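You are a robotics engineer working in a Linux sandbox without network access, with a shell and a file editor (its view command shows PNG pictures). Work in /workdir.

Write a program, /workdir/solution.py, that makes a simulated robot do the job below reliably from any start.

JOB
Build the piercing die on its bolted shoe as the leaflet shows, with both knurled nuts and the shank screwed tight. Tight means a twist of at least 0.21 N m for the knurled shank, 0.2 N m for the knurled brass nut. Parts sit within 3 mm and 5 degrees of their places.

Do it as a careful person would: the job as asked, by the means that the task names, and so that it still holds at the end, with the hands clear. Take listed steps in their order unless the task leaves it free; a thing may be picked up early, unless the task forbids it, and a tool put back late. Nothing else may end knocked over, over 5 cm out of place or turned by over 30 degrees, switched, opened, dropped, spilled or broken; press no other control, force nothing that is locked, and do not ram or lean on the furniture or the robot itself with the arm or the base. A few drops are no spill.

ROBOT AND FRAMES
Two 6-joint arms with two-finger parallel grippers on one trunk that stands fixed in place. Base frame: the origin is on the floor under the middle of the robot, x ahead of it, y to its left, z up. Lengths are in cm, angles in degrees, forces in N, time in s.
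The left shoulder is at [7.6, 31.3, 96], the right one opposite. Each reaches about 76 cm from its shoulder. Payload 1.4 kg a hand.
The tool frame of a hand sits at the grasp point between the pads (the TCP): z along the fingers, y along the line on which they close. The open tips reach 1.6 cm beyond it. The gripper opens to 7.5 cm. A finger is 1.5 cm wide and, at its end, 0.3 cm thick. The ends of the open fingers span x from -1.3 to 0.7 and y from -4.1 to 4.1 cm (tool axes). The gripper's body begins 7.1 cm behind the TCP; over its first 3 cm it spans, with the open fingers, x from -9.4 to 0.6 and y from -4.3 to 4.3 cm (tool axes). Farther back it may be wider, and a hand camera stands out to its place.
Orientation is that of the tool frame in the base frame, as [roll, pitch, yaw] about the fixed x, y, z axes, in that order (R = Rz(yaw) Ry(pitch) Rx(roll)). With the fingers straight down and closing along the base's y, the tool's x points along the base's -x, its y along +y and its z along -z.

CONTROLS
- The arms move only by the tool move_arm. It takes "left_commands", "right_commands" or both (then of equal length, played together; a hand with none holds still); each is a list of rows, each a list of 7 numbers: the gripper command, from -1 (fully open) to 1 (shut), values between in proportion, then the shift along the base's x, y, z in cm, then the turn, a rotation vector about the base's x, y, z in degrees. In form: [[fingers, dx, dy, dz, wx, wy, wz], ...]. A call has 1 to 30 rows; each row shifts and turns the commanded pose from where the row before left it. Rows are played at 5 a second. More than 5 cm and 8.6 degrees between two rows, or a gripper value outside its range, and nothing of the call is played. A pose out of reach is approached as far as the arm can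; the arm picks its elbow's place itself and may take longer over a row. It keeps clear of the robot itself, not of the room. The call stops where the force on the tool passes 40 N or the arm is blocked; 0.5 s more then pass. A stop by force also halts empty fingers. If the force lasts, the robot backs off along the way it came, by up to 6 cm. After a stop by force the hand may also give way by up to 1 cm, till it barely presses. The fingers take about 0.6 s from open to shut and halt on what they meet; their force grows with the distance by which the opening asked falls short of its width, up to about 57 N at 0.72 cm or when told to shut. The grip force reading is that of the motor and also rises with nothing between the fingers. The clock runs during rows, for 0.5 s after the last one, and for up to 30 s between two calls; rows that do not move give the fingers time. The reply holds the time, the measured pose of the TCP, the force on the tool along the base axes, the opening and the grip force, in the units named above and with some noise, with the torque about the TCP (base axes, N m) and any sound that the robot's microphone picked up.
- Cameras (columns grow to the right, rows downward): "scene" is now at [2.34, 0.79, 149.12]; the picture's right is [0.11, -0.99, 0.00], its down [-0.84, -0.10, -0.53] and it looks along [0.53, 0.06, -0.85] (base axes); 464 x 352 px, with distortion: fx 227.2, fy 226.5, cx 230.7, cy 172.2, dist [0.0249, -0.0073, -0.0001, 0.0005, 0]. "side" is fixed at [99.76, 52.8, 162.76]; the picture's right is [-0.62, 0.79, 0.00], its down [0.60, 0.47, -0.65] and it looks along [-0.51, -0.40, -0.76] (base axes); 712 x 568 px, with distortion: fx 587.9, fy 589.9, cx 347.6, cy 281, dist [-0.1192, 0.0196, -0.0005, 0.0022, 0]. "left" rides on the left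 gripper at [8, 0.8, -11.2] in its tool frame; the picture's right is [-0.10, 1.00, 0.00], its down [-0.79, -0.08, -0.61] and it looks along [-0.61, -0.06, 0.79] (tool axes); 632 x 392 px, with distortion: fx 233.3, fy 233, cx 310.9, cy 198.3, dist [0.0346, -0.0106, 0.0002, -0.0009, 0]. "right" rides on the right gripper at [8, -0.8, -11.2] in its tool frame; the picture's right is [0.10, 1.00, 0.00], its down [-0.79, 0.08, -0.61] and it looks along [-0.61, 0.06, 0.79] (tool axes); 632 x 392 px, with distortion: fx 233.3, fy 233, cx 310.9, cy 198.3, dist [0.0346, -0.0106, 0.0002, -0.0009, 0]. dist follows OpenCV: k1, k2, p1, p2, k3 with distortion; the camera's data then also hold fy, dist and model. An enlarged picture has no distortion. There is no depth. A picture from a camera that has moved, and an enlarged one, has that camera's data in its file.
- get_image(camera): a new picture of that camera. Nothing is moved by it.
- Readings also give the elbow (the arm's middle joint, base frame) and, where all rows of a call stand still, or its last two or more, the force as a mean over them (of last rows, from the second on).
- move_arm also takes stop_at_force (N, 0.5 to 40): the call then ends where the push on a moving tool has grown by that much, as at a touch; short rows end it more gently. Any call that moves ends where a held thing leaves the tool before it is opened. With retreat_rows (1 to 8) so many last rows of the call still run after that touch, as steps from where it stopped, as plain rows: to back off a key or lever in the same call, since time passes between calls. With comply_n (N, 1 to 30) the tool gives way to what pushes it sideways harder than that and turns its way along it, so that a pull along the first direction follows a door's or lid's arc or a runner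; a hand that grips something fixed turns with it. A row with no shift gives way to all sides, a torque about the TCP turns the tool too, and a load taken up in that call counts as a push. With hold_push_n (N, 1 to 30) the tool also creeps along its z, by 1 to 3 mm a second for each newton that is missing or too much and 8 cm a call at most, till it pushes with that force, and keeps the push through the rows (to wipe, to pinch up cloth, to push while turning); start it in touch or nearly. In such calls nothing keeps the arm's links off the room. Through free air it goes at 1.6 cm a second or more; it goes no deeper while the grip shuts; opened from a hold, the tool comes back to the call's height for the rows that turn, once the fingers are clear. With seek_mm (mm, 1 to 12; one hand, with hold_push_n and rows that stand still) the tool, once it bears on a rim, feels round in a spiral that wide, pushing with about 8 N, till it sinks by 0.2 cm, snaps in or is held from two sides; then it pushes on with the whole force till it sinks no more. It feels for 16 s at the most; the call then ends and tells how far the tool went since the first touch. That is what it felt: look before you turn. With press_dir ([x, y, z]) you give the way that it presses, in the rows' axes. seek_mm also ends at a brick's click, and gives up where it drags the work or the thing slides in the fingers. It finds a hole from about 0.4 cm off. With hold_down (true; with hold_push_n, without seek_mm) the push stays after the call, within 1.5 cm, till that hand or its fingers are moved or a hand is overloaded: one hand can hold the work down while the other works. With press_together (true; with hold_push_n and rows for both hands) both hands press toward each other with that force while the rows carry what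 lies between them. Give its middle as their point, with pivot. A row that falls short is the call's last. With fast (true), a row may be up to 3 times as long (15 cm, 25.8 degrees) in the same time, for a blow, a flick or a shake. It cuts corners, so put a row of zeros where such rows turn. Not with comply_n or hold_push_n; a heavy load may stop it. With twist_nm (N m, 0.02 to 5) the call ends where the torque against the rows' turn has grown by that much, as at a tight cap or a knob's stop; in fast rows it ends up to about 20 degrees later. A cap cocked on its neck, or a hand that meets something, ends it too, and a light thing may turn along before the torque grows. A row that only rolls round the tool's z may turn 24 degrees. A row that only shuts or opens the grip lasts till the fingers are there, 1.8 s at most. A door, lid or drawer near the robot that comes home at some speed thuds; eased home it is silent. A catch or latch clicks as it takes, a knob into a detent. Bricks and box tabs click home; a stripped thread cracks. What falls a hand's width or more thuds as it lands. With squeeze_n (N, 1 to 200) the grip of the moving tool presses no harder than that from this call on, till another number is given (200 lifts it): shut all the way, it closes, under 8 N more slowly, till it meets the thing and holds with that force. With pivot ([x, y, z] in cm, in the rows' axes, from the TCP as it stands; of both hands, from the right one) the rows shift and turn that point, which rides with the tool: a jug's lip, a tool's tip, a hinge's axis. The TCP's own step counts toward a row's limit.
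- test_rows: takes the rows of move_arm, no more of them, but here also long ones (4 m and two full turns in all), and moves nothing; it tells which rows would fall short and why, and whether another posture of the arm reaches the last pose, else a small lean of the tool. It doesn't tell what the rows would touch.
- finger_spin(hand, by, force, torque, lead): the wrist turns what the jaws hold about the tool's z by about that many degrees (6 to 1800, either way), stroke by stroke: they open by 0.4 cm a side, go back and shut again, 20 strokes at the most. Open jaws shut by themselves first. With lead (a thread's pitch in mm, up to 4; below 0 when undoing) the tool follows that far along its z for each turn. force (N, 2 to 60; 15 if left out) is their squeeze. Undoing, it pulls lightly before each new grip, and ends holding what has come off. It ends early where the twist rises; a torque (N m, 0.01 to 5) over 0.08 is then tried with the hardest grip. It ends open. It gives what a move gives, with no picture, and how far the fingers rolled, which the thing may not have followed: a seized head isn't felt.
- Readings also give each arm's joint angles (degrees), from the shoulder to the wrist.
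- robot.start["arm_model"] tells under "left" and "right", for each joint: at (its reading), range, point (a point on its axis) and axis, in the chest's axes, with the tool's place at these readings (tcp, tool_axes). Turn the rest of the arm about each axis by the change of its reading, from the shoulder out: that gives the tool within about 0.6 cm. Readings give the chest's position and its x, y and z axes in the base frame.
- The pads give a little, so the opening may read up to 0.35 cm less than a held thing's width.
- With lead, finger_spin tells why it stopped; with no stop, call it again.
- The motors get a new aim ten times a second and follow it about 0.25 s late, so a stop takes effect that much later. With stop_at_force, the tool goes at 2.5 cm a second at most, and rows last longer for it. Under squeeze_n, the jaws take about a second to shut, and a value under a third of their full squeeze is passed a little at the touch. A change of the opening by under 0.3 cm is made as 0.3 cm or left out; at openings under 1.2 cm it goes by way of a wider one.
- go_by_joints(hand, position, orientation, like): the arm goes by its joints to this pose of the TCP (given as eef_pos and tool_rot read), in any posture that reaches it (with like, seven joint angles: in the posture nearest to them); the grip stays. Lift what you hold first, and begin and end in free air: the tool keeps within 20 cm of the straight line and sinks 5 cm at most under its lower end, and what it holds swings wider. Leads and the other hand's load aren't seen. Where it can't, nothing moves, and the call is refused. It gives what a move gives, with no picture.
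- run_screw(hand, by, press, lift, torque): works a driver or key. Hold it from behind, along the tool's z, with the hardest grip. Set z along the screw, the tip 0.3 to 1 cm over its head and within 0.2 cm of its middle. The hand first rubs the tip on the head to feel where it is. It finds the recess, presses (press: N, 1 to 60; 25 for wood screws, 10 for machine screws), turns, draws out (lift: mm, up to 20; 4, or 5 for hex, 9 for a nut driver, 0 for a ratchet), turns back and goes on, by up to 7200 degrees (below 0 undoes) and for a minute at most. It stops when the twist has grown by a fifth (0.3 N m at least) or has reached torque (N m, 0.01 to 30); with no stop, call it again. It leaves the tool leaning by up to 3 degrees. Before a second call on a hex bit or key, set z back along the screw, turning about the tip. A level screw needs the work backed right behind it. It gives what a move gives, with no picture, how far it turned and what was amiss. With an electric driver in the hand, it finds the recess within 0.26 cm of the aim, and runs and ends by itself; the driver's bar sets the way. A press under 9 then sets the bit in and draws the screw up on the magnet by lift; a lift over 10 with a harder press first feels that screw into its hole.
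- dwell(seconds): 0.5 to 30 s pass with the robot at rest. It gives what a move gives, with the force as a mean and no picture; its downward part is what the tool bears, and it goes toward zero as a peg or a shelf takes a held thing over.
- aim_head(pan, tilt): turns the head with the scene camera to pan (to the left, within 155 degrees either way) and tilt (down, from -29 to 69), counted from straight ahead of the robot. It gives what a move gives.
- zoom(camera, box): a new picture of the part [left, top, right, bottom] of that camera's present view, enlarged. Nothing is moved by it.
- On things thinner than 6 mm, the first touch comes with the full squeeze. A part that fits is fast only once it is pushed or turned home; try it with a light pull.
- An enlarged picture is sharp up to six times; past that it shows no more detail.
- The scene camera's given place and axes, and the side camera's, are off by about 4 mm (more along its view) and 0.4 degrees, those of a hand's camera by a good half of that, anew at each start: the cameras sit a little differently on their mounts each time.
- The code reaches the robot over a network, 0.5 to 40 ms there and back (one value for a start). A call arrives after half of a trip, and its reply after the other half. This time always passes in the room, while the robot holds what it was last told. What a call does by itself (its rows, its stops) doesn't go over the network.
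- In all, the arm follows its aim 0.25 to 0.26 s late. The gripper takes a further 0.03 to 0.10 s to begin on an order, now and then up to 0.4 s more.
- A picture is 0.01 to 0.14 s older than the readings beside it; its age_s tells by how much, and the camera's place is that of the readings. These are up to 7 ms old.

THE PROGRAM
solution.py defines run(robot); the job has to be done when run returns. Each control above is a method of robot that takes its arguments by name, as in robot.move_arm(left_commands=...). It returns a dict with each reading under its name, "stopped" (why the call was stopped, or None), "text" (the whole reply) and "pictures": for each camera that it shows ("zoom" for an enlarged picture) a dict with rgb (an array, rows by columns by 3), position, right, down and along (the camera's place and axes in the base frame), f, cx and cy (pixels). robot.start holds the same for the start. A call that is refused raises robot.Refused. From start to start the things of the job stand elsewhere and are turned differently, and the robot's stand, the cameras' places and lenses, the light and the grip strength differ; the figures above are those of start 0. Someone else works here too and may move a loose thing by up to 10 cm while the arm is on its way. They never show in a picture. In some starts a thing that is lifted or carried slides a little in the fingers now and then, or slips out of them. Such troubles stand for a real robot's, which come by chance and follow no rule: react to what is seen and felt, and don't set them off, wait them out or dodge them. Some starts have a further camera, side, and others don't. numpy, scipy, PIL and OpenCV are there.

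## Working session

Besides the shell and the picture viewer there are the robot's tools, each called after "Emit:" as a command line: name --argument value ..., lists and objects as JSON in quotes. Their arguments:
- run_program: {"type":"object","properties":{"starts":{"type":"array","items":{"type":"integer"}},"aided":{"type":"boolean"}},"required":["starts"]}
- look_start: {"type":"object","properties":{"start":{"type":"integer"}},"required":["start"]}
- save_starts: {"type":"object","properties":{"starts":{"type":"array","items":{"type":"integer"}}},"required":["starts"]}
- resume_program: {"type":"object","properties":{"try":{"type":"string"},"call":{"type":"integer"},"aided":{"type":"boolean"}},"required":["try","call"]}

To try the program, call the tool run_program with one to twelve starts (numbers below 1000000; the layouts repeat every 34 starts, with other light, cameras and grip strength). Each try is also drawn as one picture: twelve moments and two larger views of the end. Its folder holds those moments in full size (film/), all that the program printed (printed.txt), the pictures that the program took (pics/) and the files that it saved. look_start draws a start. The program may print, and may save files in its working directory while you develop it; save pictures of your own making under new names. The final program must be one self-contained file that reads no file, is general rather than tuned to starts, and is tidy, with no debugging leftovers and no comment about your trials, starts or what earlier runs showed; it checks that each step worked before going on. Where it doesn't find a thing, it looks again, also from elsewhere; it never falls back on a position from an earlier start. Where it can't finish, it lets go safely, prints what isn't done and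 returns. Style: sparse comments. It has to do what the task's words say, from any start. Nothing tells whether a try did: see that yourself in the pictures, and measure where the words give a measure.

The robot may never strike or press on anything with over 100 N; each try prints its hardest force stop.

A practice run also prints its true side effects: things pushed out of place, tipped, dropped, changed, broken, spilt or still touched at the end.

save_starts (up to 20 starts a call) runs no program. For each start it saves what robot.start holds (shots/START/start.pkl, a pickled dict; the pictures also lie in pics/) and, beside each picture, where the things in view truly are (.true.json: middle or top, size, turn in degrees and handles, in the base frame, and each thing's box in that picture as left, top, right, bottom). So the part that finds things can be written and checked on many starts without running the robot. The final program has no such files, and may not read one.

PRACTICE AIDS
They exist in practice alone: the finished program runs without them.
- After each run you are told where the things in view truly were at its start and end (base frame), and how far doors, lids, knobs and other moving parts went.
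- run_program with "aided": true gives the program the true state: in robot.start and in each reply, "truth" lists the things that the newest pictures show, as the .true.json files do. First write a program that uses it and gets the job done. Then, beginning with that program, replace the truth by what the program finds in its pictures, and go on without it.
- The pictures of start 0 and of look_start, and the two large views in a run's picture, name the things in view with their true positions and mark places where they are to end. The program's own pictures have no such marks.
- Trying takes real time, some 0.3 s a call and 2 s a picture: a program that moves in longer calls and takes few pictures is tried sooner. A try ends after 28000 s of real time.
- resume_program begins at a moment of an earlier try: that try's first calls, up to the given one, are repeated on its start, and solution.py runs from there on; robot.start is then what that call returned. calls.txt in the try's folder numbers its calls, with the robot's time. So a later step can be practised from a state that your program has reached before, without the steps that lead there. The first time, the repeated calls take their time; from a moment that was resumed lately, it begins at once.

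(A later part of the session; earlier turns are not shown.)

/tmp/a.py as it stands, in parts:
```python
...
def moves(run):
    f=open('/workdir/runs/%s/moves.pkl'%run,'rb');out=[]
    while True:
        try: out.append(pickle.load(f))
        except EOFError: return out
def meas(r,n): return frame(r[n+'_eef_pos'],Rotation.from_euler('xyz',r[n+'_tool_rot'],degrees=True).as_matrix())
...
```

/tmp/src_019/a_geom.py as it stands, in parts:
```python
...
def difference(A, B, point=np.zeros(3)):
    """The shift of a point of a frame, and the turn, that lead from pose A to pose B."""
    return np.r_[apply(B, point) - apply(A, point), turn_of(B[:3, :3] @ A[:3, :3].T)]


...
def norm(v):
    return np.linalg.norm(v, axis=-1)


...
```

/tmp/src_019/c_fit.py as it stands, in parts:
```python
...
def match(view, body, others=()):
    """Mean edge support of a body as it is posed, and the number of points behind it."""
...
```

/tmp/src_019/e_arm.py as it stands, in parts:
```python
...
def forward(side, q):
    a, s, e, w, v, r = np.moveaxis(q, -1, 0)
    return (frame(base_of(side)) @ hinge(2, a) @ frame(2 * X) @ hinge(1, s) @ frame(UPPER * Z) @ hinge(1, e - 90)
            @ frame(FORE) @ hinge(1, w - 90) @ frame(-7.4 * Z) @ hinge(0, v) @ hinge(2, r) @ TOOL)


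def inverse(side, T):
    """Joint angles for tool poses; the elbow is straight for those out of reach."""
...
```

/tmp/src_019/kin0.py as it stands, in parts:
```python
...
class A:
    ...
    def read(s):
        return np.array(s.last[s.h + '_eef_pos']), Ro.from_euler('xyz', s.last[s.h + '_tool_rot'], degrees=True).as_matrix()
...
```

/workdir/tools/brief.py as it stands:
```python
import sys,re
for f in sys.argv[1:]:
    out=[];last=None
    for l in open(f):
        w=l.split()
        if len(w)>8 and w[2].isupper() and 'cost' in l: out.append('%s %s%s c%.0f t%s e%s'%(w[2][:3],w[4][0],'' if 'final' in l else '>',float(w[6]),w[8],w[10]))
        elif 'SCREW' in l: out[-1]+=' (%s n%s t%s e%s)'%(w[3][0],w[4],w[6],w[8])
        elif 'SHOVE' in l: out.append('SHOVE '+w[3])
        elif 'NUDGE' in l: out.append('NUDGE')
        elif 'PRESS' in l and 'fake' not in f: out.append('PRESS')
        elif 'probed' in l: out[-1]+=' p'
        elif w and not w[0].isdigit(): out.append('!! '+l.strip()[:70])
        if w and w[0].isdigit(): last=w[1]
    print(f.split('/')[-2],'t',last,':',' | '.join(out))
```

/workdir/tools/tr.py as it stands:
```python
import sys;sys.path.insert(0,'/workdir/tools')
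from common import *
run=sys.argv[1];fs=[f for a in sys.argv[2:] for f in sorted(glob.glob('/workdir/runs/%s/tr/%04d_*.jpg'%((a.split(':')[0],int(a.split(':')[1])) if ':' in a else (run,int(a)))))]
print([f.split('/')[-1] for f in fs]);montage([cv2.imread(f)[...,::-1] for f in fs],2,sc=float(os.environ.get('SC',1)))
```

```bash
cd /workdir && grep -l go_by_joints src/*.py runs/*/calls.txt runs/*/solution.py 2>/dev/null | head; awk '$1>=560 && $1<=680' runs/019_start9/log.txt | cut -c1-250 | sed 's/right joints allow.*//' | grep -v "^[0-9]* [0-9]*   check" | tail -75
```

```text
592 856       move [-1  1 -1  1  1  1] lag [-1.19 -0.14 -2.53 -8.29 -2.68  1.61] bias [ 0.61  0.17  0.55  0.63  0.46 -0.28] play [0.17 1.02 0.41 0.66 0.59 0.37] e 62 shift [-25.57   1.23  -0.97 -50.09   4.27  53.78] 
593 857       move [-1  0 -1 -1 -1  1] lag [-1.08 -1.86 -2.18 -7.16 -2.17  1.44] bias [ 0.67  0.24  0.64  0.7   0.48 -0.31] play [0.17 1.01 0.42 0.68 0.61 0.37] e 60 shift [-26.     1.26  -1.05 -50.98   4.43  54.56] [0 1 0 0 0 0]
594 858       move [-1  0 -1 -1 -1  1] lag [-1.08 -2.02 -2.05 -7.24 -2.    1.84] bias [ 0.72  0.29  0.73  0.76  0.49 -0.34] play [0.17 1.01 0.42 0.7  0.63 0.37] e 58 shift [-26.31   1.31  -1.11 -51.66   4.55  55.19] [0 1 0 0 0 0]
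596 862       move [ 1 -1  1 -1 -1 -1] lag [ -2.44  -4.1   10.03 -19.19   2.08  -6.98] bias [ 0.37  0.15  0.37  0.39  0.25 -0.18] play [0.17 1.01 0.42 0.7  0.63 0.37] e 79 shift [-26.31   1.31  -1.11 -51.66   4.55  55.19] 
596 862   stroke 42 0 firm torque 1.22 0.0 41.1 [ -2.44  -4.1   10.03 -19.19   2.08  -6.98]
597 864       move [-1  1 -1  1  1  1] lag [-0.96 -0.2  -2.63 -7.03 -3.99  1.51] bias [ 0.19  0.08  0.19  0.2   0.13 -0.09] play [0.17 1.01 0.42 0.7  0.63 0.37] e 62 shift [-26.31   1.31  -1.11 -51.66   4.55  55.19] 
598 865       move [-1  0 -1 -1 -1  1] lag [-1.04 -1.67 -2.45 -6.51 -3.11  1.41] bias [ 0.64  0.25  0.38  0.87  0.89 -0.48] play [0.17 1.01 0.42 0.72 0.65 0.37] e 60 shift [-27.21   1.54  -1.32 -53.55   4.46  56.61] [0 1 0 0 0 0]
599 867    >> move_arm stopped in row 3 (right hand): the force on the tool passed its limit at 40 N (the readings are from after the stop); the commanded pose is now the measured one | 
601 870       move [ 1 -1  1 -1 -1 -1] lag [ -1.41  -1.59   3.31 -11.37  -0.48  -3.12] bias [ 0.33  0.13  0.19  0.45  0.46 -0.25] play [0.17 1.01 0.42 0.72 0.65 0.37] e 85 shift [-27.21   1.54  -1.32 -53.55   4.46  56.61] 
601 870   stroke 43 0 firm torque 0.54 0.0 40.8 [ -1.41  -1.59   3.31 -11.37  -0.48  -3.12]
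602 873       move [-1  1 -1  1  1  1] lag [-1.18 -0.14 -2.55 -8.14 -2.89  1.42] bias [ 0.66  0.22  0.55  0.68  0.48 -0.3 ] play [0.17 1.   0.42 0.71 0.65 0.37] e 62 shift [-30.21   1.63  -1.26 -59.3    5.19  61.59] 
603 874       move [-1  0 -1 -1 -1  1] lag [-1.15 -1.65 -2.64 -6.65 -2.22  1.3 ] bias [ 0.74  0.29  0.65  0.76  0.5  -0.34] play [0.17 1.   0.42 0.73 0.67 0.37] e 60 shift [-30.67   1.68  -1.34 -60.23   5.31  62.37] [0 1 0 0 0 0]
604 875       move [-1  0 -1 -1 -1  1] lag [-1.1  -1.73 -2.65 -6.62 -2.12  1.74] bias [ 0.8   0.34  0.74  0.82  0.51 -0.36] play [0.17 1.   0.42 0.75 0.69 0.37] e 59 shift [-31.01   1.72  -1.41 -60.94   5.42  63.02] [0 1 0 0 0 0]
606 879       move [ 1 -1  1 -1 -1 -1] lag [ -2.71  -4.56  11.05 -20.19   2.57  -7.11] bias [ 0.41  0.18  0.38  0.42  0.26 -0.19] play [0.17 1.   0.42 0.75 0.69 0.37] e 78 shift [-31.01   1.72  -1.41 -60.94   5.42  63.02] 
606 879   stroke 44 0 firm torque 1.24 0.0 35.8 [ -2.71  -4.56  11.05 -20.19   2.57  -7.11]
607 882       move [-1  1 -1  1  1  1] lag [-1.06 -0.49 -2.16 -7.27 -3.92  1.57] bias [ 0.21  0.09  0.2   0.22  0.14 -0.1 ] play [0.17 1.   0.42 0.75 0.69 0.37] e 61 shift [-31.01   1.72  -1.41 -60.94   5.42  63.02] 
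608 883       move [-1  0 -1 -1 -1  1] lag [-1.2  -1.56 -2.79 -6.11 -2.8   1.71] bias [ 0.73  0.27  0.4   0.87  0.85 -0.56] play [0.17 1.   0.42 0.77 0.71 0.37] e 60 shift [-31.93   1.96  -1.64 -62.79   5.42  64.5 ] [0 1 0 0 0 0]
609 884       move [-1  0 -1 -1 -1  1] lag [-1.12 -1.58 -2.99 -5.94 -2.78  1.31] bias [ 0.95  0.37  0.53  1.19  1.17 -0.73] play [0.17 0.99 0.42 0.78 0.72 0.37] e 59 shift [-32.38   2.05  -1.76 -63.72   5.44  65.21] [0 1 0 0 0 0]
611 887       move [ 1 -1  1 -1 -1 -1] lag [ -3.29  -5.69  13.62 -23.17   4.09  -9.07] bias [ 0.49  0.19  0.27  0.61  0.6  -0.38] play [0.17 0.99 0.42 0.78 0.72 0.37] e 75 shift [-32.38   2.05  -1.76 -63.72   5.44  65.21] 
611 887   stroke 45 0 firm torque 1.58 0.0 37.5 [ -3.29  -5.69  13.62 -23.17   4.09  -9.07]
612 889    >> move_arm stopped in row 6 (right hand): the force on the tool passed its limit at 40 N (the readings are from after the stop); the commanded pose is now the measured one | 
613 890       move [-1  0 -1 -1 -1  1] lag [-1.91 -1.84 -2.19 -6.76 -0.54  1.91] bias [ 0.91  0.52  0.73  0.96  0.74 -0.49] play [0.17 0.99 0.43 0.79 0.72 0.37] e 64 shift [-35.02   2.48  -2.55 -68.32   8.17  69.25] [0 1 0 0 0 0]
614 891       move [-1  0 -1 -1  0  1] lag [-0.79 -1.39 -3.42 -5.35 -4.11  2.17] bias [ 0.99  0.56  0.8   1.03  0.77 -0.51] play [0.17 0.99 0.43 0.79 0.68 0.37] e 64 shift [-35.35   2.52  -2.59 -69.04   8.05  69.96] [0 1 0 0 1 0]
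616 894       move [ 1 -1  1 -1 -1 -1] lag [ -1.92  -2.82   6.27 -14.32   0.39  -5.72] bias [ 0.51  0.29  0.41  0.53  0.4  -0.26] play [0.17 0.99 0.43 0.79 0.68 0.37] e 82 shift [-35.35   2.52  -2.59 -69.04   8.05  69.96] 
616 894   stroke 46 0 firm torque 1.00 0.0 41.0 [ -1.92  -2.82   6.27 -14.32   0.39  -5.72]
617 896       move [-1  1 -1  1  1  1] lag [-0.58  0.32 -4.47 -4.85 -5.55  2.08] bias [ 0.26  0.15  0.21  0.27  0.2  -0.14] play [0.17 0.99 0.43 0.79 0.68 0.37] e 64 shift [-35.35   2.52  -2.59 -69.04   8.05  69.96] 
618 898       move [ 0  0 -1 -1 -1  1] lag [-0.52 -1.48 -3.54 -5.31 -4.77  1.59] bias [ 0.5   0.31  0.45  0.8   1.28 -0.55] play [0.16 0.98 0.43 0.8  0.69 0.37] e 62 shift [-36.04   2.79  -2.58 -70.7    7.33  71.18] [1 1 0 0 0 0]
619 899       move [-1  0 -1 -1 -1  1] lag [-0.98 -1.28 -3.64 -5.26 -3.31  1.44] bias [ 0.72  0.41  0.61  1.13  1.72 -0.76] play [0.17 0.98 0.43 0.8  0.7  0.37] e 61 shift [-36.53   2.89  -2.68 -71.72   7.25  71.95] [0 1 0 0 0 0]
621 902       move [ 1 -1  1 -1 -1 -1] lag [ -2.61  -3.98   9.48 -18.33   2.39  -7.53] bias [ 0.37  0.21  0.32  0.58  0.88 -0.39] play [0.17 0.98 0.43 0.8  0.7  0.37] e 79 shift [-36.53   2.89  -2.68 -71.72   7.25  71.95] 
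621 902   stroke 47 0 firm torque 1.31 0.0 36.2 [ -2.61  -3.98   9.48 -18.33   2.39  -7.53]
622 904       move [-1  1 -1  1  1  1] lag [-0.76  0.33 -4.24 -5.28 -4.84  1.38] bias [ 0.19  0.11  0.16  0.3   0.46 -0.2 ] play [0.17 0.98 0.43 0.8  0.7  0.37] e 63 shift [-36.53   2.89  -2.68 -71.72   7.25  71.95] 
623 905       move [ 0  0 -1 -1 -1  1] lag [-0.57 -0.03 -4.38 -4.58 -4.25  1.02] bias [ 0.44  0.12  0.41  0.79  1.57 -0.5 ] play [0.17 0.97 0.43 0.8  0.7  0.37] e 62 shift [-37.09   3.05  -2.65 -72.89   6.82  72.7 ] [1 0 0 0 0 0]
624 906       move [-1  0 -1 -1 -1  1] lag [-1.08 -1.47 -3.01 -5.79 -2.92  0.95] bias [ 0.72  0.26  0.57  1.23  2.06 -0.69] play [0.18 0.97 0.43 0.81 0.71 0.38] e 61 shift [-37.52   3.13  -2.81 -73.84   6.86  73.32] [0 1 0 0 0 0]
626 909       move [ 1 -1  1 -1 -1 -1] lag [ -3.14  -5.24  12.49 -21.96   3.76  -8.85] bias [ 0.37  0.13  0.29  0.63  1.06 -0.35] play [0.18 0.97 0.43 0.81 0.71 0.38] e 76 shift [-37.52   3.13  -2.81 -73.84   6.86  73.32] 
626 909   stroke 48 0 firm torque 1.54 0.0 36.6 [ -3.14  -5.24  12.49 -21.96   3.76  -8.85]
627 912       move [-1  1 -1  1  1  1] lag [-0.95  0.18 -3.89 -5.75 -4.44  0.86] bias [ 0.19  0.07  0.15  0.33  0.55 -0.18] play [0.18 0.97 0.43 0.81 0.71 0.38] e 63 shift [-37.52   3.13  -2.81 -73.84   6.86  73.32] 
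628 913       move [-1  0 -1 -1 -1  1] lag [-1.07 -0.19 -3.78 -4.96 -3.21  1.26] bias [ 0.7   0.07  0.39  0.92  1.51 -0.59] play [0.18 0.97 0.44 0.81 0.71 0.38] e 62 shift [-38.05   3.28  -2.85 -74.87   6.73  74.  ] 
629 914    >> move_arm stopped in row 3 (right hand): the force on the tool passed its limit at 40 N (the readings are from after the stop); the commanded pose is now the measured one | 
631 918       move [ 1 -1  1 -1 -1 -1] lag [ -1.14  -1.35   2.11 -10.63   0.26  -2.41] bias [ 0.36  0.04  0.2   0.47  0.78 -0.3 ] play [0.18 0.97 0.44 0.81 0.71 0.38] e 87 shift [-38.05   3.28  -2.85 -74.87   6.73  74.  ] 
631 918   stroke 49 0 firm torque 0.42 0.0 37.0 [ -1.14  -1.35   2.11 -10.63   0.26  -2.41]
632 920       move [-1  1 -1  1  1  1] lag [-1.09 -0.01 -2.79 -8.97 -1.52  1.41] bias [ 0.61  0.19  0.61  0.75  0.6  -0.35] play [0.18 0.97 0.44 0.79 0.71 0.38] e 62 shift [-40.87   3.07  -2.65 -79.96   8.62  78.84] 
633 922       move [-1  0 -1 -1 -1  1] lag [-0.95 -1.45 -3.33 -6.61 -1.34  1.56] bias [ 0.68  0.28  0.75  0.86  0.63 -0.41] play [0.18 0.96 0.44 0.82 0.72 0.38] e 61 shift [-41.42   3.06  -2.76 -80.99   8.96  79.81] [0 1 0 0 0 0]
634 923       move [-1  0 -1 -1 -1  1] lag [-0.86 -2.1  -2.2  -7.76 -1.5   1.57] bias [ 0.72  0.35  0.85  0.93  0.63 -0.45] play [0.18 0.96 0.44 0.84 0.73 0.38] e 59 shift [-41.75   3.07  -2.81 -81.7    9.15  80.47] [0 1 0 0 0 0]
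636 926       move [ 1 -1  1 -1 -1 -1] lag [ -2.23  -3.71   8.45 -17.75   2.48  -6.63] bias [ 0.37  0.18  0.44  0.48  0.32 -0.23] play [0.18 0.96 0.44 0.84 0.73 0.38] e 80 shift [-41.75   3.07  -2.81 -81.7    9.15  80.47] 
636 926   stroke 50 0 firm torque 1.16 0.0 40.0 [ -2.23  -3.71   8.45 -17.75   2.48  -6.63]
637 928       move [-1  1 -1  1  1  1] lag [-0.57 -0.5  -2.72 -7.3  -4.38  2.47] bias [ 0.19  0.09  0.23  0.25  0.17 -0.12] play [0.18 0.96 0.44 0.84 0.73 0.38] e 61 shift [-41.75   3.07  -2.81 -81.7    9.15  80.47] 
638 929       move [ 0 -1 -1  1  0  0] lag [-0.48 -2.14 -2.77  4.69  1.2   0.07] bias [ 0.32  0.49  0.43 -0.35 -0.37 -0.11] play [0.18 1.02 0.44 0.85 0.72 0.38] e 61 shift [-41.68   3.32  -3.57 -81.34   9.12  79.98] [ 1  0  0  0 -1  0]
639 930       move [ 0 -1 -1  1  0  0] lag [ 0.37 -0.02 -1.45  5.44  1.99 -1.52] bias [ 0.23  0.47  0.42 -0.66 -0.65  0.28] play [0.17 1.03 0.44 0.86 0.72 0.38] e 60 shift [-41.49   3.28  -3.79 -80.91   9.12  79.2 ] [-1  0  0  0 -1  1]
639 930 TROUBLE 
640 936       move [-1 -1  1  1 -1 -1] lag [-17.34  -1.38   4.28  -2.61   9.08   8.82] bias [ 2.2   0.42  0.92 -0.04 -0.69  0.03] play [0.19 0.98 0.51 0.84 0.72 0.38] e 96 shift [-37.44   3.38  -0.92 -74.65   5.74  74.61] 
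641 937       move [-1 -1  1 -1  1  1] lag [-1.85 -0.48 -2.79  3.97  1.58 -0.38] bias [ 2.52  0.33  0.97 -0.57 -1.23  0.4 ] play [0.19 1.01 0.5  0.8  0.74 0.39] e 103 shift [-37.15   3.28  -1.65 -74.41   5.63  74.17] 
660 938 survey for []
661 946       move [ 1  1 -1 -1  1  1] lag [ 1.8   2.2  -5.69  6.68  0.78 -1.81] bias [ 0.29 -0.1   0.68 -0.85 -0.76  0.7 ] play [0.2  1.01 0.5  0.78 0.74 0.39] e 56 shift [-37.1    2.98  -1.97 -73.87   5.68  73.61] 
662 946 checkpoint {'move_arm': (468, 2754), 'zoom': (190, 188), 'aim_head': (2, 4), 'get_image': (2, 2)} cpu 108
662 946   SCREW right 29 tilt 45 elbow 59
663 948       move [ 1  1  1 -1  1 -1] lag [-0.48 -0.25 -1.16  2.97  1.35 -0.97] bias [ 0.41  0.1   0.57 -1.31 -1.12  1.01] play [0.2  1.   0.5  0.77 0.75 0.41] e 58 shift [-37.1    3.06  -2.1  -73.54   5.88  73.05] 
665 950       move [-1  1  1 -1  1 -1] lag [-0.31 -0.34 -0.42  1.65  0.25 -0.47] bias [ 0.51  0.32  0.51 -1.68 -1.18  1.2 ] play [0.21 0.98 0.5  0.76 0.75 0.43] e 60 shift [-37.09   3.14  -2.15 -73.39   5.85  72.74] 
666 951       move [ 0  0 -1  1  1  0] lag [-0.08  0.19 -0.33  0.33  0.24 -0.06] bias [ 0.49  0.34  0.52 -1.7  -1.23  1.19] play [0.21 0.98 0.5  0.77 0.75 0.43] e 59 shift [-37.1    3.14  -2.16 -73.32   5.88  72.71] 
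668 955       move [ 1 -1  1 -1 -1 -1] lag [-0.27 -1.4   2.44 -1.35 -1.03 -2.83] bias [ 0.25  0.17  0.27 -0.88 -0.63  0.62] play [0.21 0.98 0.5  0.77 0.75 0.43] e 86 shift [-37.1    3.14  -2.16 -73.32   5.88  72.71] 
668 955   stroke 1 0 firm torque 0.49 2.32 53.0 [-0.27 -1.4   2.44 -1.35 -1.03 -2.83]
669 956       move [ 1  1 -1  1 -1 -1] lag [ 0.15 -2.26  4.26 -2.06 -0.51 -3.17] bias [ 0.13  0.09  0.14 -0.45 -0.33  0.32] play [0.21 0.98 0.5  0.77 0.75 0.43] e 82 shift [-37.1    3.14  -2.16 -73.32   5.88  72.71] 
669 956   stroke 1 10 firm torque 0.55 2.29 53.2 [ 0.15 -2.26  4.26 -2.06 -0.51 -3.17]
670 958       move [ 0 -1 -1  1  0  0] lag [ 0.04 -3.39  4.08 -3.22  1.12 -1.92] bias [ 0.01  0.79 -0.05 -0.02 -0.46  0.99] play [0.2  1.05 0.5  0.75 0.74 0.41] e 77 shift [-36.88   3.54  -1.95 -72.78   6.11  71.44] [ 0  0  0  0 -1  1]
671 959       move [ 0 -1 -1  1  0  0] lag [ 0.31 -1.19  1.23 -1.15  0.05  0.1 ] bias [-0.33  1.09 -0.08  0.09 -0.35  0.95] play [0.2  1.08 0.5  0.75 0.73 0.41] e 74 shift [-36.81   3.6   -1.97 -72.6    6.34  71.28] [-1  0  0  0  0  0]
672 959 checkpoint {'move_arm': (475, 2791), 'zoom': (193, 192), 'aim_head': (2, 4), 'get_image': (2, 2)} cpu 112
672 959 PILLAR -8.5 left cost 7.1 tilt 50 elbow 63/63 [64.45 27.85 74.6 ] [-0.   -0.01  1.  ] final
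673 966       move [-1 -1  1  1  1  1] lag [-1.32  0.57 -1.48  1.77 -0.1   0.61] bias [ 0.59  0.2   0.32 -0.57  0.05  0.32] play [0.2  1.07 0.5  0.76 0.73 0.41] e 102 shift [-36.64   3.62  -2.28 -72.43   6.28  71.21] 
674 972       move [-1  1  1 -1  1  1] lag [-0.15 -0.42  0.17 -0.33 -0.1  -0.37] bias [ 0.07  0.08 -0.06  0.11  0.05  0.09] play [0.14 0.98 0.45 0.46 0.3  0.32] e 58 shift [-0.07  0.01 -0.03  0.07  0.01  0.02] 
675 972   look pillar 1.02 body [ 0.1   0.16 -0.   -0.26  0.09  0.  ] hand [-0.04 -0.07  0.14  0.02 -0.01  0.  ]
676 973       move [ 1  1  1 -1 -1 -1] lag [ 0.23 -0.46  0.69 -0.73 -0.29 -0.2 ] bias [-0.02  0.16 -0.1   0.19  0.11  0.1 ] play [0.15 0.98 0.45 0.46 0.32 0.32] e 59 shift [-0.06 -0.02 -0.02 -0.05 -0.    0.02] 
677 973   look pillar 0.94 body [-0.    0.02 -0.    0.06 -0.08 -0.  ] hand [ 0.04 -0.17  0.03 -0.03 -0.01 -0.01]
678 974       move [ 1  1  1 -1 -1 -1] lag [ 0.13 -0.16  0.69 -1.   -0.12 -0.18] bias [-0.02  0.16 -0.1   0.19  0.11  0.1 ] play [0.15 0.98 0.45 0.46 0.32 0.32] e 63 shift [-0.06 -0.02 -0.02 -0.05 -0.    0.02] 
678 974   before grip [-0.06  0.01  0.08  0.06  0.41  0.05]
679 976   gripped 1.52 52.5 [-0.05  0.02  0.14  0.05  0.26  0.02]
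680 977       move [ 0 -1 -1  1  0  0] lag [ 0.04 -0.24 -0.02  0.04 -0.07 -0.52] bias [-0.02  0.15 -0.1   0.18  0.11  0.09] play [0.15 0.98 0.45 0.46 0.32 0.32] e 59 shift [-0.06 -0.02 -0.02 -0.05 -0.    0.02] [0 0 0 0 0 1]
```

```bash
cd /workdir && cat /tmp/b.py; cat /tmp/a.py; ls runs/019_start9/tr | awk -F_ '$1>=485 && $1<=520'
```

```text
exec(open('/tmp/a.py').read().split("if __name__")[0])
np.set_printoptions(precision=2,suppress=True,linewidth=250)
def show(run,t0,t1,n=None):
    for h in history(run):
        if t0<=h['t']<=t1 and (n is None or h['n'][0]==n):
            side=1 if h['n']=='left' else -1
            d=h['aims'][-1]-h['aims'][max(len(h['aims'])-3,0)]
            way=np.sign(h['q']-h['q0'])*(abs(h['q']-h['q0'])>.15)
            lag=h['aims'][-1]-h['q'];res=lag-way*PLAY
            print('%s %.0f %2d'%(h['n'][0],h['t'],len(h['aims'])-1),'q',h['q'].round().astype(int),'way',way.astype(int),'res',res,'cart',difference(forward(side,h['q']),forward(side,h['q']+res)),(h['r']['stopped'] or '')[:60], 'OOR' if 'out of reach' in h['r']['text'] else '')
if __name__=='__main__': show(sys.argv[1],float(sys.argv[2]),float(sys.argv[3]),sys.argv[4] if len(sys.argv)>4 else None)
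exec(open('/workdir/tools/lib.py').read())
import sys
def moves(run):
    f=open('/workdir/runs/%s/moves.pkl'%run,'rb');out=[]
    while True:
        try: out.append(pickle.load(f))
        except EOFError: return out
def meas(r,n): return frame(r[n+'_eef_pos'],Rotation.from_euler('xyz',r[n+'_tool_rot'],degrees=True).as_matrix())
def history(run):
    s=run.split('start')[1];st=pickle.load(open('/workdir/shots/%s/start.pkl'%s,'rb'))
    cmd={n:meas(st,n) for n in('left','right')};prev={n:inverse(1 if n=='left' else -1,cmd[n]) for n in cmd};ok={n:True for n in cmd};H=[]
    for name,kw,r in moves(run):
        for n in cmd:
            side=1 if n=='left' else -1
            q=inverse(side,meas(r,n));rows=kw.get(n+'_commands');aims=[inverse(side,cmd[n])]
            for row in rows or []:
                cmd[n]=frame(cmd[n][:3,3]+row[1:4],turn(row[4:])@cmd[n][:3,:3]);aims.append(inverse(side,cmd[n]))
            mine=rows or kw.get('hand')==n
            if mine and (len(kw)>1): ok[n]=False
            if mine and r['stopped'] and 'measured' in r['stopped']: cmd[n]=meas(r,n);ok[n]=True;aims[-1]=q
            if mine: H.append(dict(n=n,t=r['t'],aims=np.array(aims),q0=prev[n],q=q,ok=ok[n],kw=kw,r=r,force=np.array(r[n+'_ft_force'])))
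            prev[n]=q
    return H
if __name__=='__main__':
    np.set_printoptions(precision=2,suppress=True,linewidth=250)
    for h in history(sys.argv[1]):
        if float(sys.argv[2])<=h['t']<=float(sys.argv[3]): print('%s %.0f %2d %d'%(h['n'][0],h['t'],len(h['aims'])-1,h['ok']),'daim',h['aims'][-1]-h['aims'][0],'dq',h['q']-h['q0'],'lag',h['aims'][-1]-h['q'])
0485_check.jpg
0485_check.pkl
0492_check.jpg
0492_check.pkl
0497_check.jpg
0497_check.pkl
0502_check.jpg
0502_check.pkl
0507_check.jpg
0507_check.pkl
0507_poor.jpg
0507_poor.pkl
0512_check.jpg
0512_check.pkl
0517_check.jpg
0517_check.pkl
```

```bash
cd /workdir && SC=1 python3 tools/tr.py 019_start9 492 497 502 512 && python3 /tmp/b.py 019_start9 688 712 r
```

```text
['0492_check.jpg', '0497_check.jpg', '0502_check.jpg', '0512_check.jpg']
r 689  8 q [22 59 59 38 40 56] way [-1  1 -1  1  1  1] res [ 0.05 -0.4  -0.51  0.39 -0.32 -0.68] cart [ 0.15  0.05  0.57 -0.04 -0.1  -0.56]  
r 690  1 q [22 59 59 38 40 56] way [ 0  0 -1  1 -1  0] res [-0.13 -0.13 -0.44  0.33  0.08 -0.37] cart [ 0.13 -0.05  0.34  0.18  0.07 -0.35]  
r 691  1 q [22 59 59 38 41 56] way [-1  0  0 -1  1  1] res [ 0.11 -0.25 -0.32  0.3   0.04 -0.5 ] cart [-0.01  0.14  0.37  0.15  0.13 -0.22]  
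r 694  7 q [27 45 88  2 16 15] way [ 1 -1  1 -1 -1 -1] res [-0.28  1.15 -0.42  0.45  0.5   0.42] cart [-0.09 -0.23 -0.92 -0.42  0.98  0.36] stopped in row 7 (right hand): the held thing left the tool; 
r 697  8 q [22 58 59 33 39 56] way [-1  1 -1  1  1  1] res [ 0.34  1.04 -0.67  5.25  1.44 -0.49] cart [-2.16 -0.08 -1.2  -0.87  6.04  0.66]  
r 698  1 q [22 58 59 34 39 56] way [ 0  1 -1  1  0 -1] res [ 0.98 -0.33  1.69  7.13  3.1  -1.08] cart [-4.18  0.23 -1.14 -0.58  9.69  1.55]  
r 698  1 q [22 58 59 34 39 56] way [0 0 0 0 0 0] res [ 1.04  1.09  0.49  8.63  3.32 -1.56] cart [-4.59  0.2  -1.92 -1.03 11.71  1.32]  
r 701  7 q [27 43 91 -2 15 11] way [ 1 -1  1 -1 -1 -1] res [ 0.92  0.22  0.94  3.89  2.79 -0.93] cart [-2.71  0.55 -1.56 -0.14  5.92  2.25]  
r 704  5 q [22 59 58 45 40 55] way [-1  1 -1  1  1  1] res [ 1.35  0.43  0.09 -1.5   2.02  0.3 ] cart [-0.53  1.71 -0.05  2.15 -0.38  2.2 ]  
r 704  1 q [22 59 58 45 40 55] way [ 0 -1 -1  1  0  1] res [ 1.43  2.24 -0.81 -1.33  2.5   0.69] cart [-0.69  1.85 -1.18  2.18  0.52  2.71]  
r 705  1 q [23 59 57 44 37 56] way [ 1  0 -1 -1 -1  1] res [ 1.5   0.68 -0.38 -0.37  3.01  0.25] cart [-1.02  1.98 -0.01  2.63  0.88  2.71]  
r 708  8 q [29 44 92 -1 17 12] way [ 1 -1  1 -1 -1 -1] res [-0.13  0.01 -0.15  0.14  0.21  0.11] cart [ 0.07 -0.04  0.06  0.08  0.01  0.1 ]  
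r 710  5 q [24 59 59 45 44 55] way [-1  1 -1  1  1  1] res [-0.59 -0.24 -0.7  -4.46 -2.04  1.23] cart [ 2.61 -0.06  0.65  0.5  -6.61 -0.4 ]  
r 711  3 q [24 60 57 47 44 56] way [-1  1 -1  1  0  1] res [-1.14 -1.16 -0.98 -4.24 -2.14  1.06] cart [ 3.13 -0.45  1.61  0.75 -7.42 -1.11]  
```

View /workdir/pics/m.png

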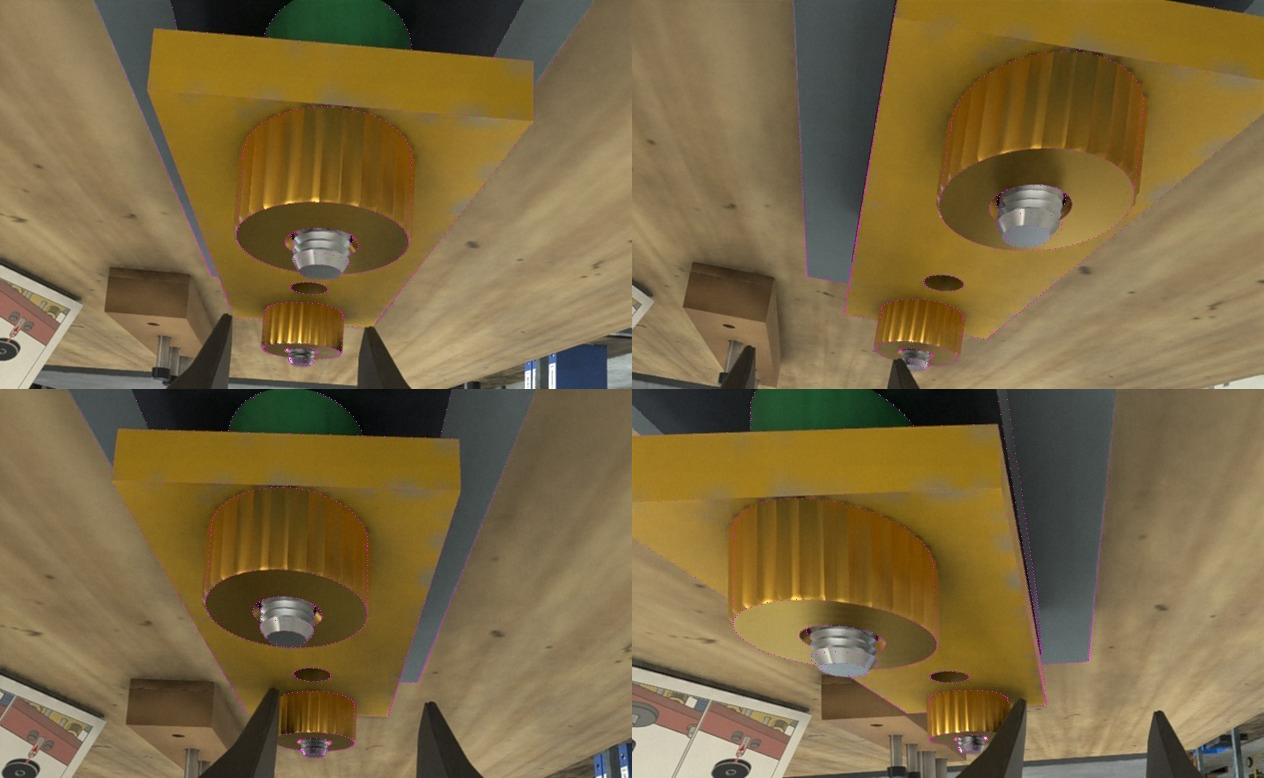

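```bash
cd /workdir && cat > /tmp/lagstat.py <<'E'
import re,glob,numpy as np
for f in sorted(glob.glob('runs/01[789]_start*/log.txt')):
    L=open(f).read().split('\n'); shifts={}; last=[None,None]; out=[]; halted=-9; ctx=''
    seen=set()
    for i,l in enumerate(L):
        if '>>' in l: halted=int(l.split()[0])
        m=re.match(r'(\d+) (\d+)\s+move \[(.*?)\] lag \[(.*?)\] bias \[(.*?)\] play \[(.*?)\] e (\d+) shift \[(.*?)\]',l)
        if not m:
            if re.match(r'\d+ \d+ [A-Z]',l) or 'SCREW' in l or 'NUDGE' in l or 'PRESS' in l: ctx=l.split()[2]
            continue
        sh=m.group(8); learned=sh not in seen; seen.add(sh)
        way=np.array(m.group(3).split(),float); lag=np.array(m.group(4).split(),float); n=int(m.group(1))
        if learned and (abs(lag*way)).max()>2.2 and not(f.endswith('019_start9/log.txt') and 493<n<680):
            out.append('%d%s(%s e%s %s)'%(n,'H' if n-halted<4 else '',ctx,m.group(7),np.round(lag,1).tolist()))
    print(f,len(out)); [print('    ',o) for o in out[:14]]
E
python3 /tmp/lagstat.py
```

```text
runs/017_start15/log.txt 1
     631(PUNCH e40 [-0.3, -3.0, 3.2, -2.8, 0.1, 0.3])
runs/017_start16/log.txt 0
runs/017_start17/log.txt 2
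     18( e30 [0.2, -2.7, 4.7, -2.7, 1.1, -0.1])
     321H(SCREW e58 [-0.0, 1.1, -2.5, 1.9, 0.4, 0.1])
runs/017_start18/log.txt 2
     482(HOLDER e50 [-0.0, 1.8, 0.4, 2.6, -0.5, 0.0])
     516(HOLDER e97 [-0.0, -1.0, -1.0, -2.7, -0.0, 0.1])
runs/018_start10/log.txt 0
runs/018_start11/log.txt 2
     313(NUT e53 [-0.2, 1.1, -2.5, 1.4, 1.0, 0.3])
     391(PILLAR e29 [-0.0, -3.0, 5.7, -3.4, 0.3, 0.4])
runs/018_start12/log.txt 2
     26( e39 [-0.3, -1.3, 2.2, -1.1, 0.5, 0.4])
     365H(SCREW e60 [-0.1, 2.1, -4.6, 3.1, 0.5, 0.7])
runs/018_start13/log.txt 2
     178(SPACER e48 [0.1, 1.0, -2.5, 1.5, -0.1, -0.0])
     397(PILLAR e35 [-0.0, -2.3, 4.9, -2.6, 0.8, 0.7])
runs/019_start19/log.txt 7
     86(BUTTON e28 [0.1, 1.2, -3.0, 2.2, -0.3, -0.2])
     294(SCREW e33 [0.4, 0.4, -2.2, 0.8, 0.4, -0.1])
     347H(SCREW e43 [0.0, 2.3, -4.9, 2.9, 0.7, 0.7])
     441(SPRING e46 [0.1, 0.9, -2.6, 1.6, 0.3, 0.1])
     516(HOLDER e41 [0.0, 1.5, 1.4, 3.4, -0.7, -0.0])
     517(HOLDER e57 [0.0, -0.6, 1.2, -2.1, 2.9, 0.1])
     607(PUNCH e34 [-0.2, -2.7, 4.5, -1.6, 0.0, 0.4])
runs/019_start3/log.txt 3
     378H(SCREW e58 [-0.0, 1.5, -3.0, 2.0, 0.4, 0.3])
     383H(SCREW e57 [-0.1, 1.0, -2.3, 1.5, 0.3, 0.3])
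     716H(SCREW e62 [-0.1, 1.5, -3.2, 2.8, 0.7, 0.7])
runs/019_start4/log.txt 6
     240(STRIPPER e47 [0.6, -1.4, 3.4, -2.4, -0.1, -0.1])
     628(SPRING e36 [-0.3, 1.7, -2.7, 1.2, -0.0, 0.2])
     697(HOLDER e50 [-0.2, 0.8, 2.4, -0.9, -0.0, 0.1])
     725(PUNCH e38 [0.3, -0.4, 2.2, -2.1, 0.1, -0.1])
     728(PUNCH e34 [-0.0, -2.2, 3.6, -2.3, 0.0, 0.1])
     873(SCREW e56 [-0.1, -1.2, 2.3, -2.0, -0.0, -0.1])
runs/019_start9/log.txt 1
     965(HOLDER e50 [-0.1, 0.0, -2.2, -0.6, 0.7, -0.1])
```

```bash
cd /workdir && cat > /tmp/lagstat2.py <<'E'
exec(open('/tmp/a.py').read().split("if __name__")[0])
import re,glob
for f in sorted(glob.glob('runs/01[789]_start*/log.txt')):
    run=f.split('/')[1]; M=[(r['t'],'left' if 'left_commands' in kw else 'right',r) for name,kw,r in moves(run) if name=='move_arm']
    T=np.array([m[0] for m in M])
    L=open(f).read().split('\n'); out=[]; halted=-9; ctx=''; seen=set(); al=[]
    for i,l in enumerate(L):
        if '>>' in l: halted=int(l.split()[0])
        m=re.match(r'(\d+) (\d+)\s+move \[(.*?)\] lag \[(.*?)\] bias \[(.*?)\] play \[(.*?)\] e (\d+) shift \[(.*?)\]',l)
        if not m:
            if re.match(r'\d+ \d+ [A-Z]',l) or 'SCREW' in l or 'NUDGE' in l or 'PRESS' in l: ctx=l.split()[2]
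            continue
        sh=m.group(8); learned=sh not in seen; seen.add(sh)
        if not learned: continue
        way=np.array(m.group(3).split(),float); lag=np.array(m.group(4).split(),float); n=int(m.group(1))
        k=abs(T-float(m.group(2))).argmin(); nme=M[k][1]; side=1 if nme=='left' else -1; q=inverse(side,meas(M[k][2],nme))
        d=norm(difference(forward(side,q),forward(side,q+lag))[:3]); d2=norm(difference(forward(side,q),forward(side,q+lag*abs(way)))[:3]); al.append(d)
        if d>1.3: out.append('%d%s(%s %.1f/%.1f)'%(n,'H' if n-halted<4 else '',ctx,d,d2))
    print(run,len(al),len(out),' '.join(out[:24]))
E
python3 /tmp/lagstat2.py
```

```text
017_start15 323 0 
017_start16 297 1 514(HOLDER 1.6/1.5)
017_start17 252 2 460(HOLDER 1.6/1.6) 472(HOLDER 1.6/1.5)
017_start18 276 4 146(SPACER 1.6/1.6) 482(HOLDER 2.9/2.9) 485(HOLDER 1.3/1.3) 516(HOLDER 2.4/2.4)
018_start10 252 1 478(HOLDER 1.7/1.6)
018_start11 305 3 497(BUSH 1.6/1.6) 499(BUSH 1.4/0.3) 526(HOLDER 1.6/1.5)
018_start12 302 2 541(HOLDER 1.4/1.4) 625(SHANK 1.3/1.3)
018_start13 334 1 439(PILLAR 1.4/1.4)
019_start19 333 8 242(SCREW 1.5/0.4) 243(SCREW 1.7/0.4) 489(HOLDER 2.9/2.9) 491(HOLDER 1.6/1.6) 516(HOLDER 4.1/4.0) 550(HOLDER 2.5/2.1) 596(PUNCH 1.6/0.0) 785(SCREW 1.3/1.3)
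019_start3 297 0 
019_start4 409 3 562(PILLAR 1.5/1.5) 696(HOLDER 1.8/1.8) 697(HOLDER 2.1/2.1)
019_start9 540 69 494H(SCREW 2.5/2.5) 495H(SCREW 2.0/2.7) 496H(SCREW 2.4/2.3) 500(SCREW 2.1/2.5) 501(SCREW 1.6/1.7) 505(SCREW 4.9/4.3) 506(SCREW 4.2/4.2) 510(SCREW 3.3/3.5) 511(SCREW 3.3/2.6) 515(SCREW 5.9/5.0) 516(SCREW 5.3/5.2) 520(SCREW 5.4/5.3) 521(SCREW 5.3/5.2) 525(SCREW 5.6/5.4) 526(SCREW 5.5/5.5) 530(SCREW 5.6/5.6) 531(SCREW 5.0/5.7) 535(SCREW 4.9/5.6) 536(SCREW 5.5/5.5) 540(SCREW 4.8/5.5) 541(SCREW 5.4/5.4) 545(SCREW 4.7/5.5) 546(SCREW 5.4/5.4) 550(SCREW 4.8/5.5)
```

```bash
cd /workdir && python3 tools/brief.py runs/019_start9/log.txt | fold -w 200 | tail -60; grep -n "did not go in" runs/019_start9/log.txt
```

```text
019_start9 t 1748 : BLO l> c7 t0 e94/91 | BLO r c3 t-25 e56/57 | BUT r c5 t25 e96/56 | BUT l> c8 t0 e65/86 | BUT r c5 t35 e69/56 | PIN l c4 t35 e111/60 | SPA r c5 t40 e52/80 | SPA l c4 t35 e50/60 | ST
R l> c7 t15 e105/51 | STR r c3 t-25 e92/58 p | NUT r c2 t-15 e55/61 (r n34 t35 e56) | NUT r c3 t30 e63/61 (r n29 t45 e60) | !! Trying again: the nut did not get tight (r n29 t45 e59) | PIL l c7 t50 e6
3/63 p p p p p p p p | !! Trying again: the pillar did not go in | PIL r c1 t20 e91/64 | PIL l c3 t30 e52/67 | SPR r c2 t-10 e63/63 | SPR r c5 t35 e76/62 | BUS r c2 t-15 e58/61 | BUS r c6 t40 e113/70 
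| HOL r c2 t-13 e122/56 | PUN l c19 t50 e93/55 p p p p p p | PUN l c8 t45 e83/67 | DIS r c3 t30 e142/66 | SHA r c7 t-45 e56/59 p (r n30 t45 e56) | NUDGE | NUDGE | !! The die is built, with both nuts a
nd the shank tight.
961:Trying again: the pillar did not go in
```

```bash
cd /workdir && awk '$1>=680 && $1<=790' runs/019_start9/log.txt | cut -c1-200 | grep -v "   move" | head -90
```

```text
683 982   seat look 0.94 0.95 0.80 held [-0.03  0.04  0.04  0.13  0.37  0.  ] hand [-0.09  0.08 -0.4   0.59  0.04 -0.12]
686 984   seat look 0.92 0.99 0.81 held [ 0.03 -0.04 -0.06 -0.02 -0.06 -0.  ] hand [ 0.14  0.12 -0.05  0.15 -0.1   0.01]
686 984   hover [ 0.02  0.21 -0.32  0.3   0.03 -0.01] 3.0
688 986   steered [-0.03  0.02 -0.09 -0.01 -0.05 -0.48] 0.4
689 988   dipped [ 0.02 -0.05 -0.1  -0.14 -0.16 -0.49]
690 989   dipped [ 0.01 -0.02 -0.38 -0.01 -0.02 -0.49]
692 989   seat look 0.98 0.99 0.81 held [ 0.   -0.   -0.    0.68  0.33  0.  ] hand [-0.04 -0.02 -0.01 -0.07  0.02 -0.08]
692 989   probed [-0.09  0.05 -0.39  0.59  0.33 -0.56]
695 991   seat look 0.98 0.98 0.80 held [ 0.03 -0.03  0.   -0.36 -0.28 -0.  ] hand [ 0.01 -0.02 -0.01 -0.02  0.01  0.01]
695 991   hover [-0.02 -0.05 -0.46  0.32  0.1  -0.59] 3.0
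698 994   steered [ 0.03  0.01  0.12  0.4  -0.27 -0.84] 0.8
700 994   seat look 0.98 0.99 0.79 held [ 0.01 -0.01 -0.   -0.01 -0.02  0.  ] hand [ 0.01 -0.03 -0.02  0.01 -0.02 -0.02]
700 994   hover [ 0.05 -0.02  0.1   0.4  -0.31 -0.86] 0.7
701 996   dipped [ 0.04 -0.01 -0.21  0.42 -0.31 -0.9 ]
702 997   dipped [ 0.07 -0.04 -0.46  0.42 -0.34 -0.93]
704 997   seat look 0.92 0.92 0.82 held [-0.03  0.04  0.06  0.05  0.03  0.  ] hand [-0.05  0.02  0.05  0.    0.03 -0.07]
704 997   probed [-0.02  0.02 -0.35  0.47 -0.28 -1.  ]
707 999   seat look 0.97 0.99 0.79 held [ 0.02 -0.02 -0.06 -0.08 -0.06 -0.  ] hand [ 0.01 -0.01 -0.04 -0.   -0.03  0.  ]
707 999   hover [-0.01  0.02 -0.45  0.4  -0.41 -1.04] 2.5
709 1002   steered [-0.   -0.01 -0.09  0.19 -0.61 -1.03] 0.8
711 1002   seat look 0.98 0.99 0.78 held [ 0.01 -0.   -0.   -0.02  0.   -0.  ] hand [ 0.01 -0.02 -0.02  0.01 -0.02 -0.01]
711 1002   hover [ 0.02 -0.03 -0.11  0.18 -0.62 -1.03] 1.3
712 1004   dipped [ 0.1  -0.11 -0.05  0.04 -0.75 -1.04]
713 1005   dipped [ 0.13 -0.13 -0.14  0.08 -0.7  -1.04]
715 1005   seat look 0.94 0.95 0.81 held [-0.    0.   -0.    0.12  0.07  0.  ] hand [-0.02  0.03 -0.    0.03  0.02 -0.02]
715 1005   probed [ 0.14 -0.13 -0.14  0.22 -0.61 -1.06]
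718 1007   seat look 0.97 0.97 0.80 held [ 0.   -0.   -0.    0.02  0.03  0.  ] hand [ 0.02 -0.02  0.02 -0.01 -0.01  0.02]
718 1007   hover [ 0.11 -0.11 -0.51  0.52 -0.29 -1.02] 5.4
722 1010   steered [-0.   -0.   -0.01  0.66 -0.15 -1.04] 0.6
724 1010   seat look 0.98 0.99 0.79 held [ 0.   -0.    0.   -0.03 -0.   -0.  ] hand [-0.   -0.01 -0.02 -0.03 -0.01  0.01]
724 1010   hover [-0.   -0.03 -0.03  0.6  -0.17 -1.03] 0.8
725 1012   dipped [ 0.   -0.05 -0.17  0.59 -0.16 -1.04]
726 1014   dipped [ 0.09 -0.12 -0.38  0.57 -0.16 -1.02]
728 1014   seat look 0.93 0.95 0.82 held [-0.02  0.02 -0.    0.52  0.36  0.  ] hand [-0.03  0.03 -0.01  0.08  0.05 -0.04]
728 1014   probed [-0.07  0.08 -0.4   1.16  0.25 -1.06]
731 1016   seat look 0.98 0.99 0.80 held [ 0.02 -0.02  0.   -0.43 -0.3  -0.  ] hand [ 0.02 -0.03 -0.06 -0.01 -0.05  0.02]
731 1016   hover [ 0.16 -0.15 -0.11  0.59 -0.28 -1.01] 4.2
733 1018   steered [ 0.04  0.02 -0.02  0.41  0.37  0.41] 0.9
735 1018   seat look 0.98 0.99 0.78 held [-0.    0.01 -0.   -0.01  0.   -0.  ] hand [ 0.01  0.   -0.04  0.08 -0.03  0.01]
735 1018   hover [ 0.05  0.04 -0.06  0.47  0.34  0.41] 1.2
736 1020   dipped [ 0.07  0.05 -0.18  0.53  0.29  0.5 ]
737 1022   dipped [ 0.15 -0.01 -0.24  0.51  0.27  0.51]
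739 1022   seat look 0.95 0.95 0.81 held [ 0.   -0.   -0.    0.02  0.02  0.  ] hand [-0.02 -0.    0.05 -0.05  0.03  0.03]
739 1022   probed [ 0.13 -0.02 -0.19  0.48  0.32  0.54]
742 1024   seat look 0.97 0.99 0.79 held [-0.01  0.01  0.01  0.02  0.01  0.  ] hand [ 0.03 -0.01 -0.01 -0.04 -0.04  0.04]
742 1024   hover [ 0.01  0.12 -0.29  0.58  0.44  0.58] 1.9
747 1028   steered [ 0.03 -0.05 -0.14  0.28  0.47  0.96] 1.7
749 1028   seat look 0.99 1.00 0.76 held [-0.    0.   -0.01 -0.01 -0.02 -0.  ] hand [ 0.03  0.07 -0.04  0.05 -0.02  0.02]
749 1028   hover [ 0.07  0.03 -0.19  0.31  0.42  0.98] 1.9
752 1031   steered [-0.05  0.05 -0.09  0.17  0.77  1.51] 1.0
754 1031   seat look 1.00 1.01 0.77 held [-0.    0.    0.   -0.01 -0.   -0.  ] hand [-0.01 -0.03  0.   -0.07  0.02  0.01]
754 1031   hover [-0.07  0.   -0.08  0.1   0.79  1.52] 1.1
755 1033   dipped [-0.02 -0.05  0.13 -0.08  0.57  1.51]
756 1035   dipped [-0.1   0.01 -0.13  0.02  0.71  1.53]
758 1035   seat look 0.95 0.97 0.78 held [ 0. -0. -0.  0.  0.  0.] hand [-0.03  0.02 -0.02  0.05  0.05 -0.01]
758 1035   probed [-0.04 -0.07 -0.15  0.08  0.77  1.52]
761 1037   seat look 0.99 1.00 0.77 held [-0.    0.   -0.    0.03  0.02  0.  ] hand [-0.01 -0.02 -0.02  0.05 -0.01  0.01]
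761 1037   hover [ 0.11 -0.23 -0.06  0.    0.65  1.52] 4.5
766 1042   steered [ 0.02 -0.01  0.07  0.56  0.54  1.1 ] 0.8
768 1042   seat look 0.99 1.00 0.76 held [-0.    0.   -0.    0.    0.01 -0.  ] hand [ 0.01  0.   -0.01  0.02 -0.05 -0.01]
768 1042   hover [ 0.04 -0.    0.06  0.58  0.5   1.09] 0.8
769 1044   dipped [ 0.01  0.02 -0.04  0.62  0.51  1.08]
770 1045   dipped [-0.04  0.01 -0.11  0.68  0.54  1.02]
772 1045   seat look 0.96 0.97 0.80 held [ 0.   -0.    0.    0.06  0.07  0.  ] hand [ 0.02  0.03  0.05  0.01 -0.02 -0.02]
772 1045   probed [-0.13  0.15 -0.05  0.76  0.59  1.  ]
775 1048   seat look 1.00 1.01 0.78 held [-0.    0.    0.   -0.01 -0.03  0.  ] hand [-0.01 -0.01 -0.05  0.   -0.01  0.  ]
775 1048   hover [-0.14  0.17 -0.06  0.81  0.62  1.04] 3.5
778 1051   steered [-0.01  0.01  0.08  0.55  0.36  1.17] 0.9
780 1051   seat look 0.98 0.99 0.77 held [ 0.   -0.   -0.   -0.06 -0.05 -0.  ] hand [-0.02 -0.01  0.03 -0.   -0.01 -0.02]
780 1051   hover [-0.01 -0.02  0.11  0.49  0.31  1.15] 0.9
781 1053   dipped [-0.06 -0.04 -0.1   0.67  0.42  1.06]
782 1054   dipped [-0.02 -0.14 -0.25  0.58  0.33  1.02]
784 1054   seat look 0.90 0.93 0.79 held [ 0.01 -0.    0.   -0.15 -0.11 -0.  ] hand [ 0.03  0.08  0.    0.05  0.03 -0.  ]
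784 1054   probed [ 0.03 -0.08 -0.24  0.48  0.26  1.02]
785 1057 TROUBLE 
789 1063   set down [ 0.07 -0.08  0.07 -0.35 -0.27  0.01]
```

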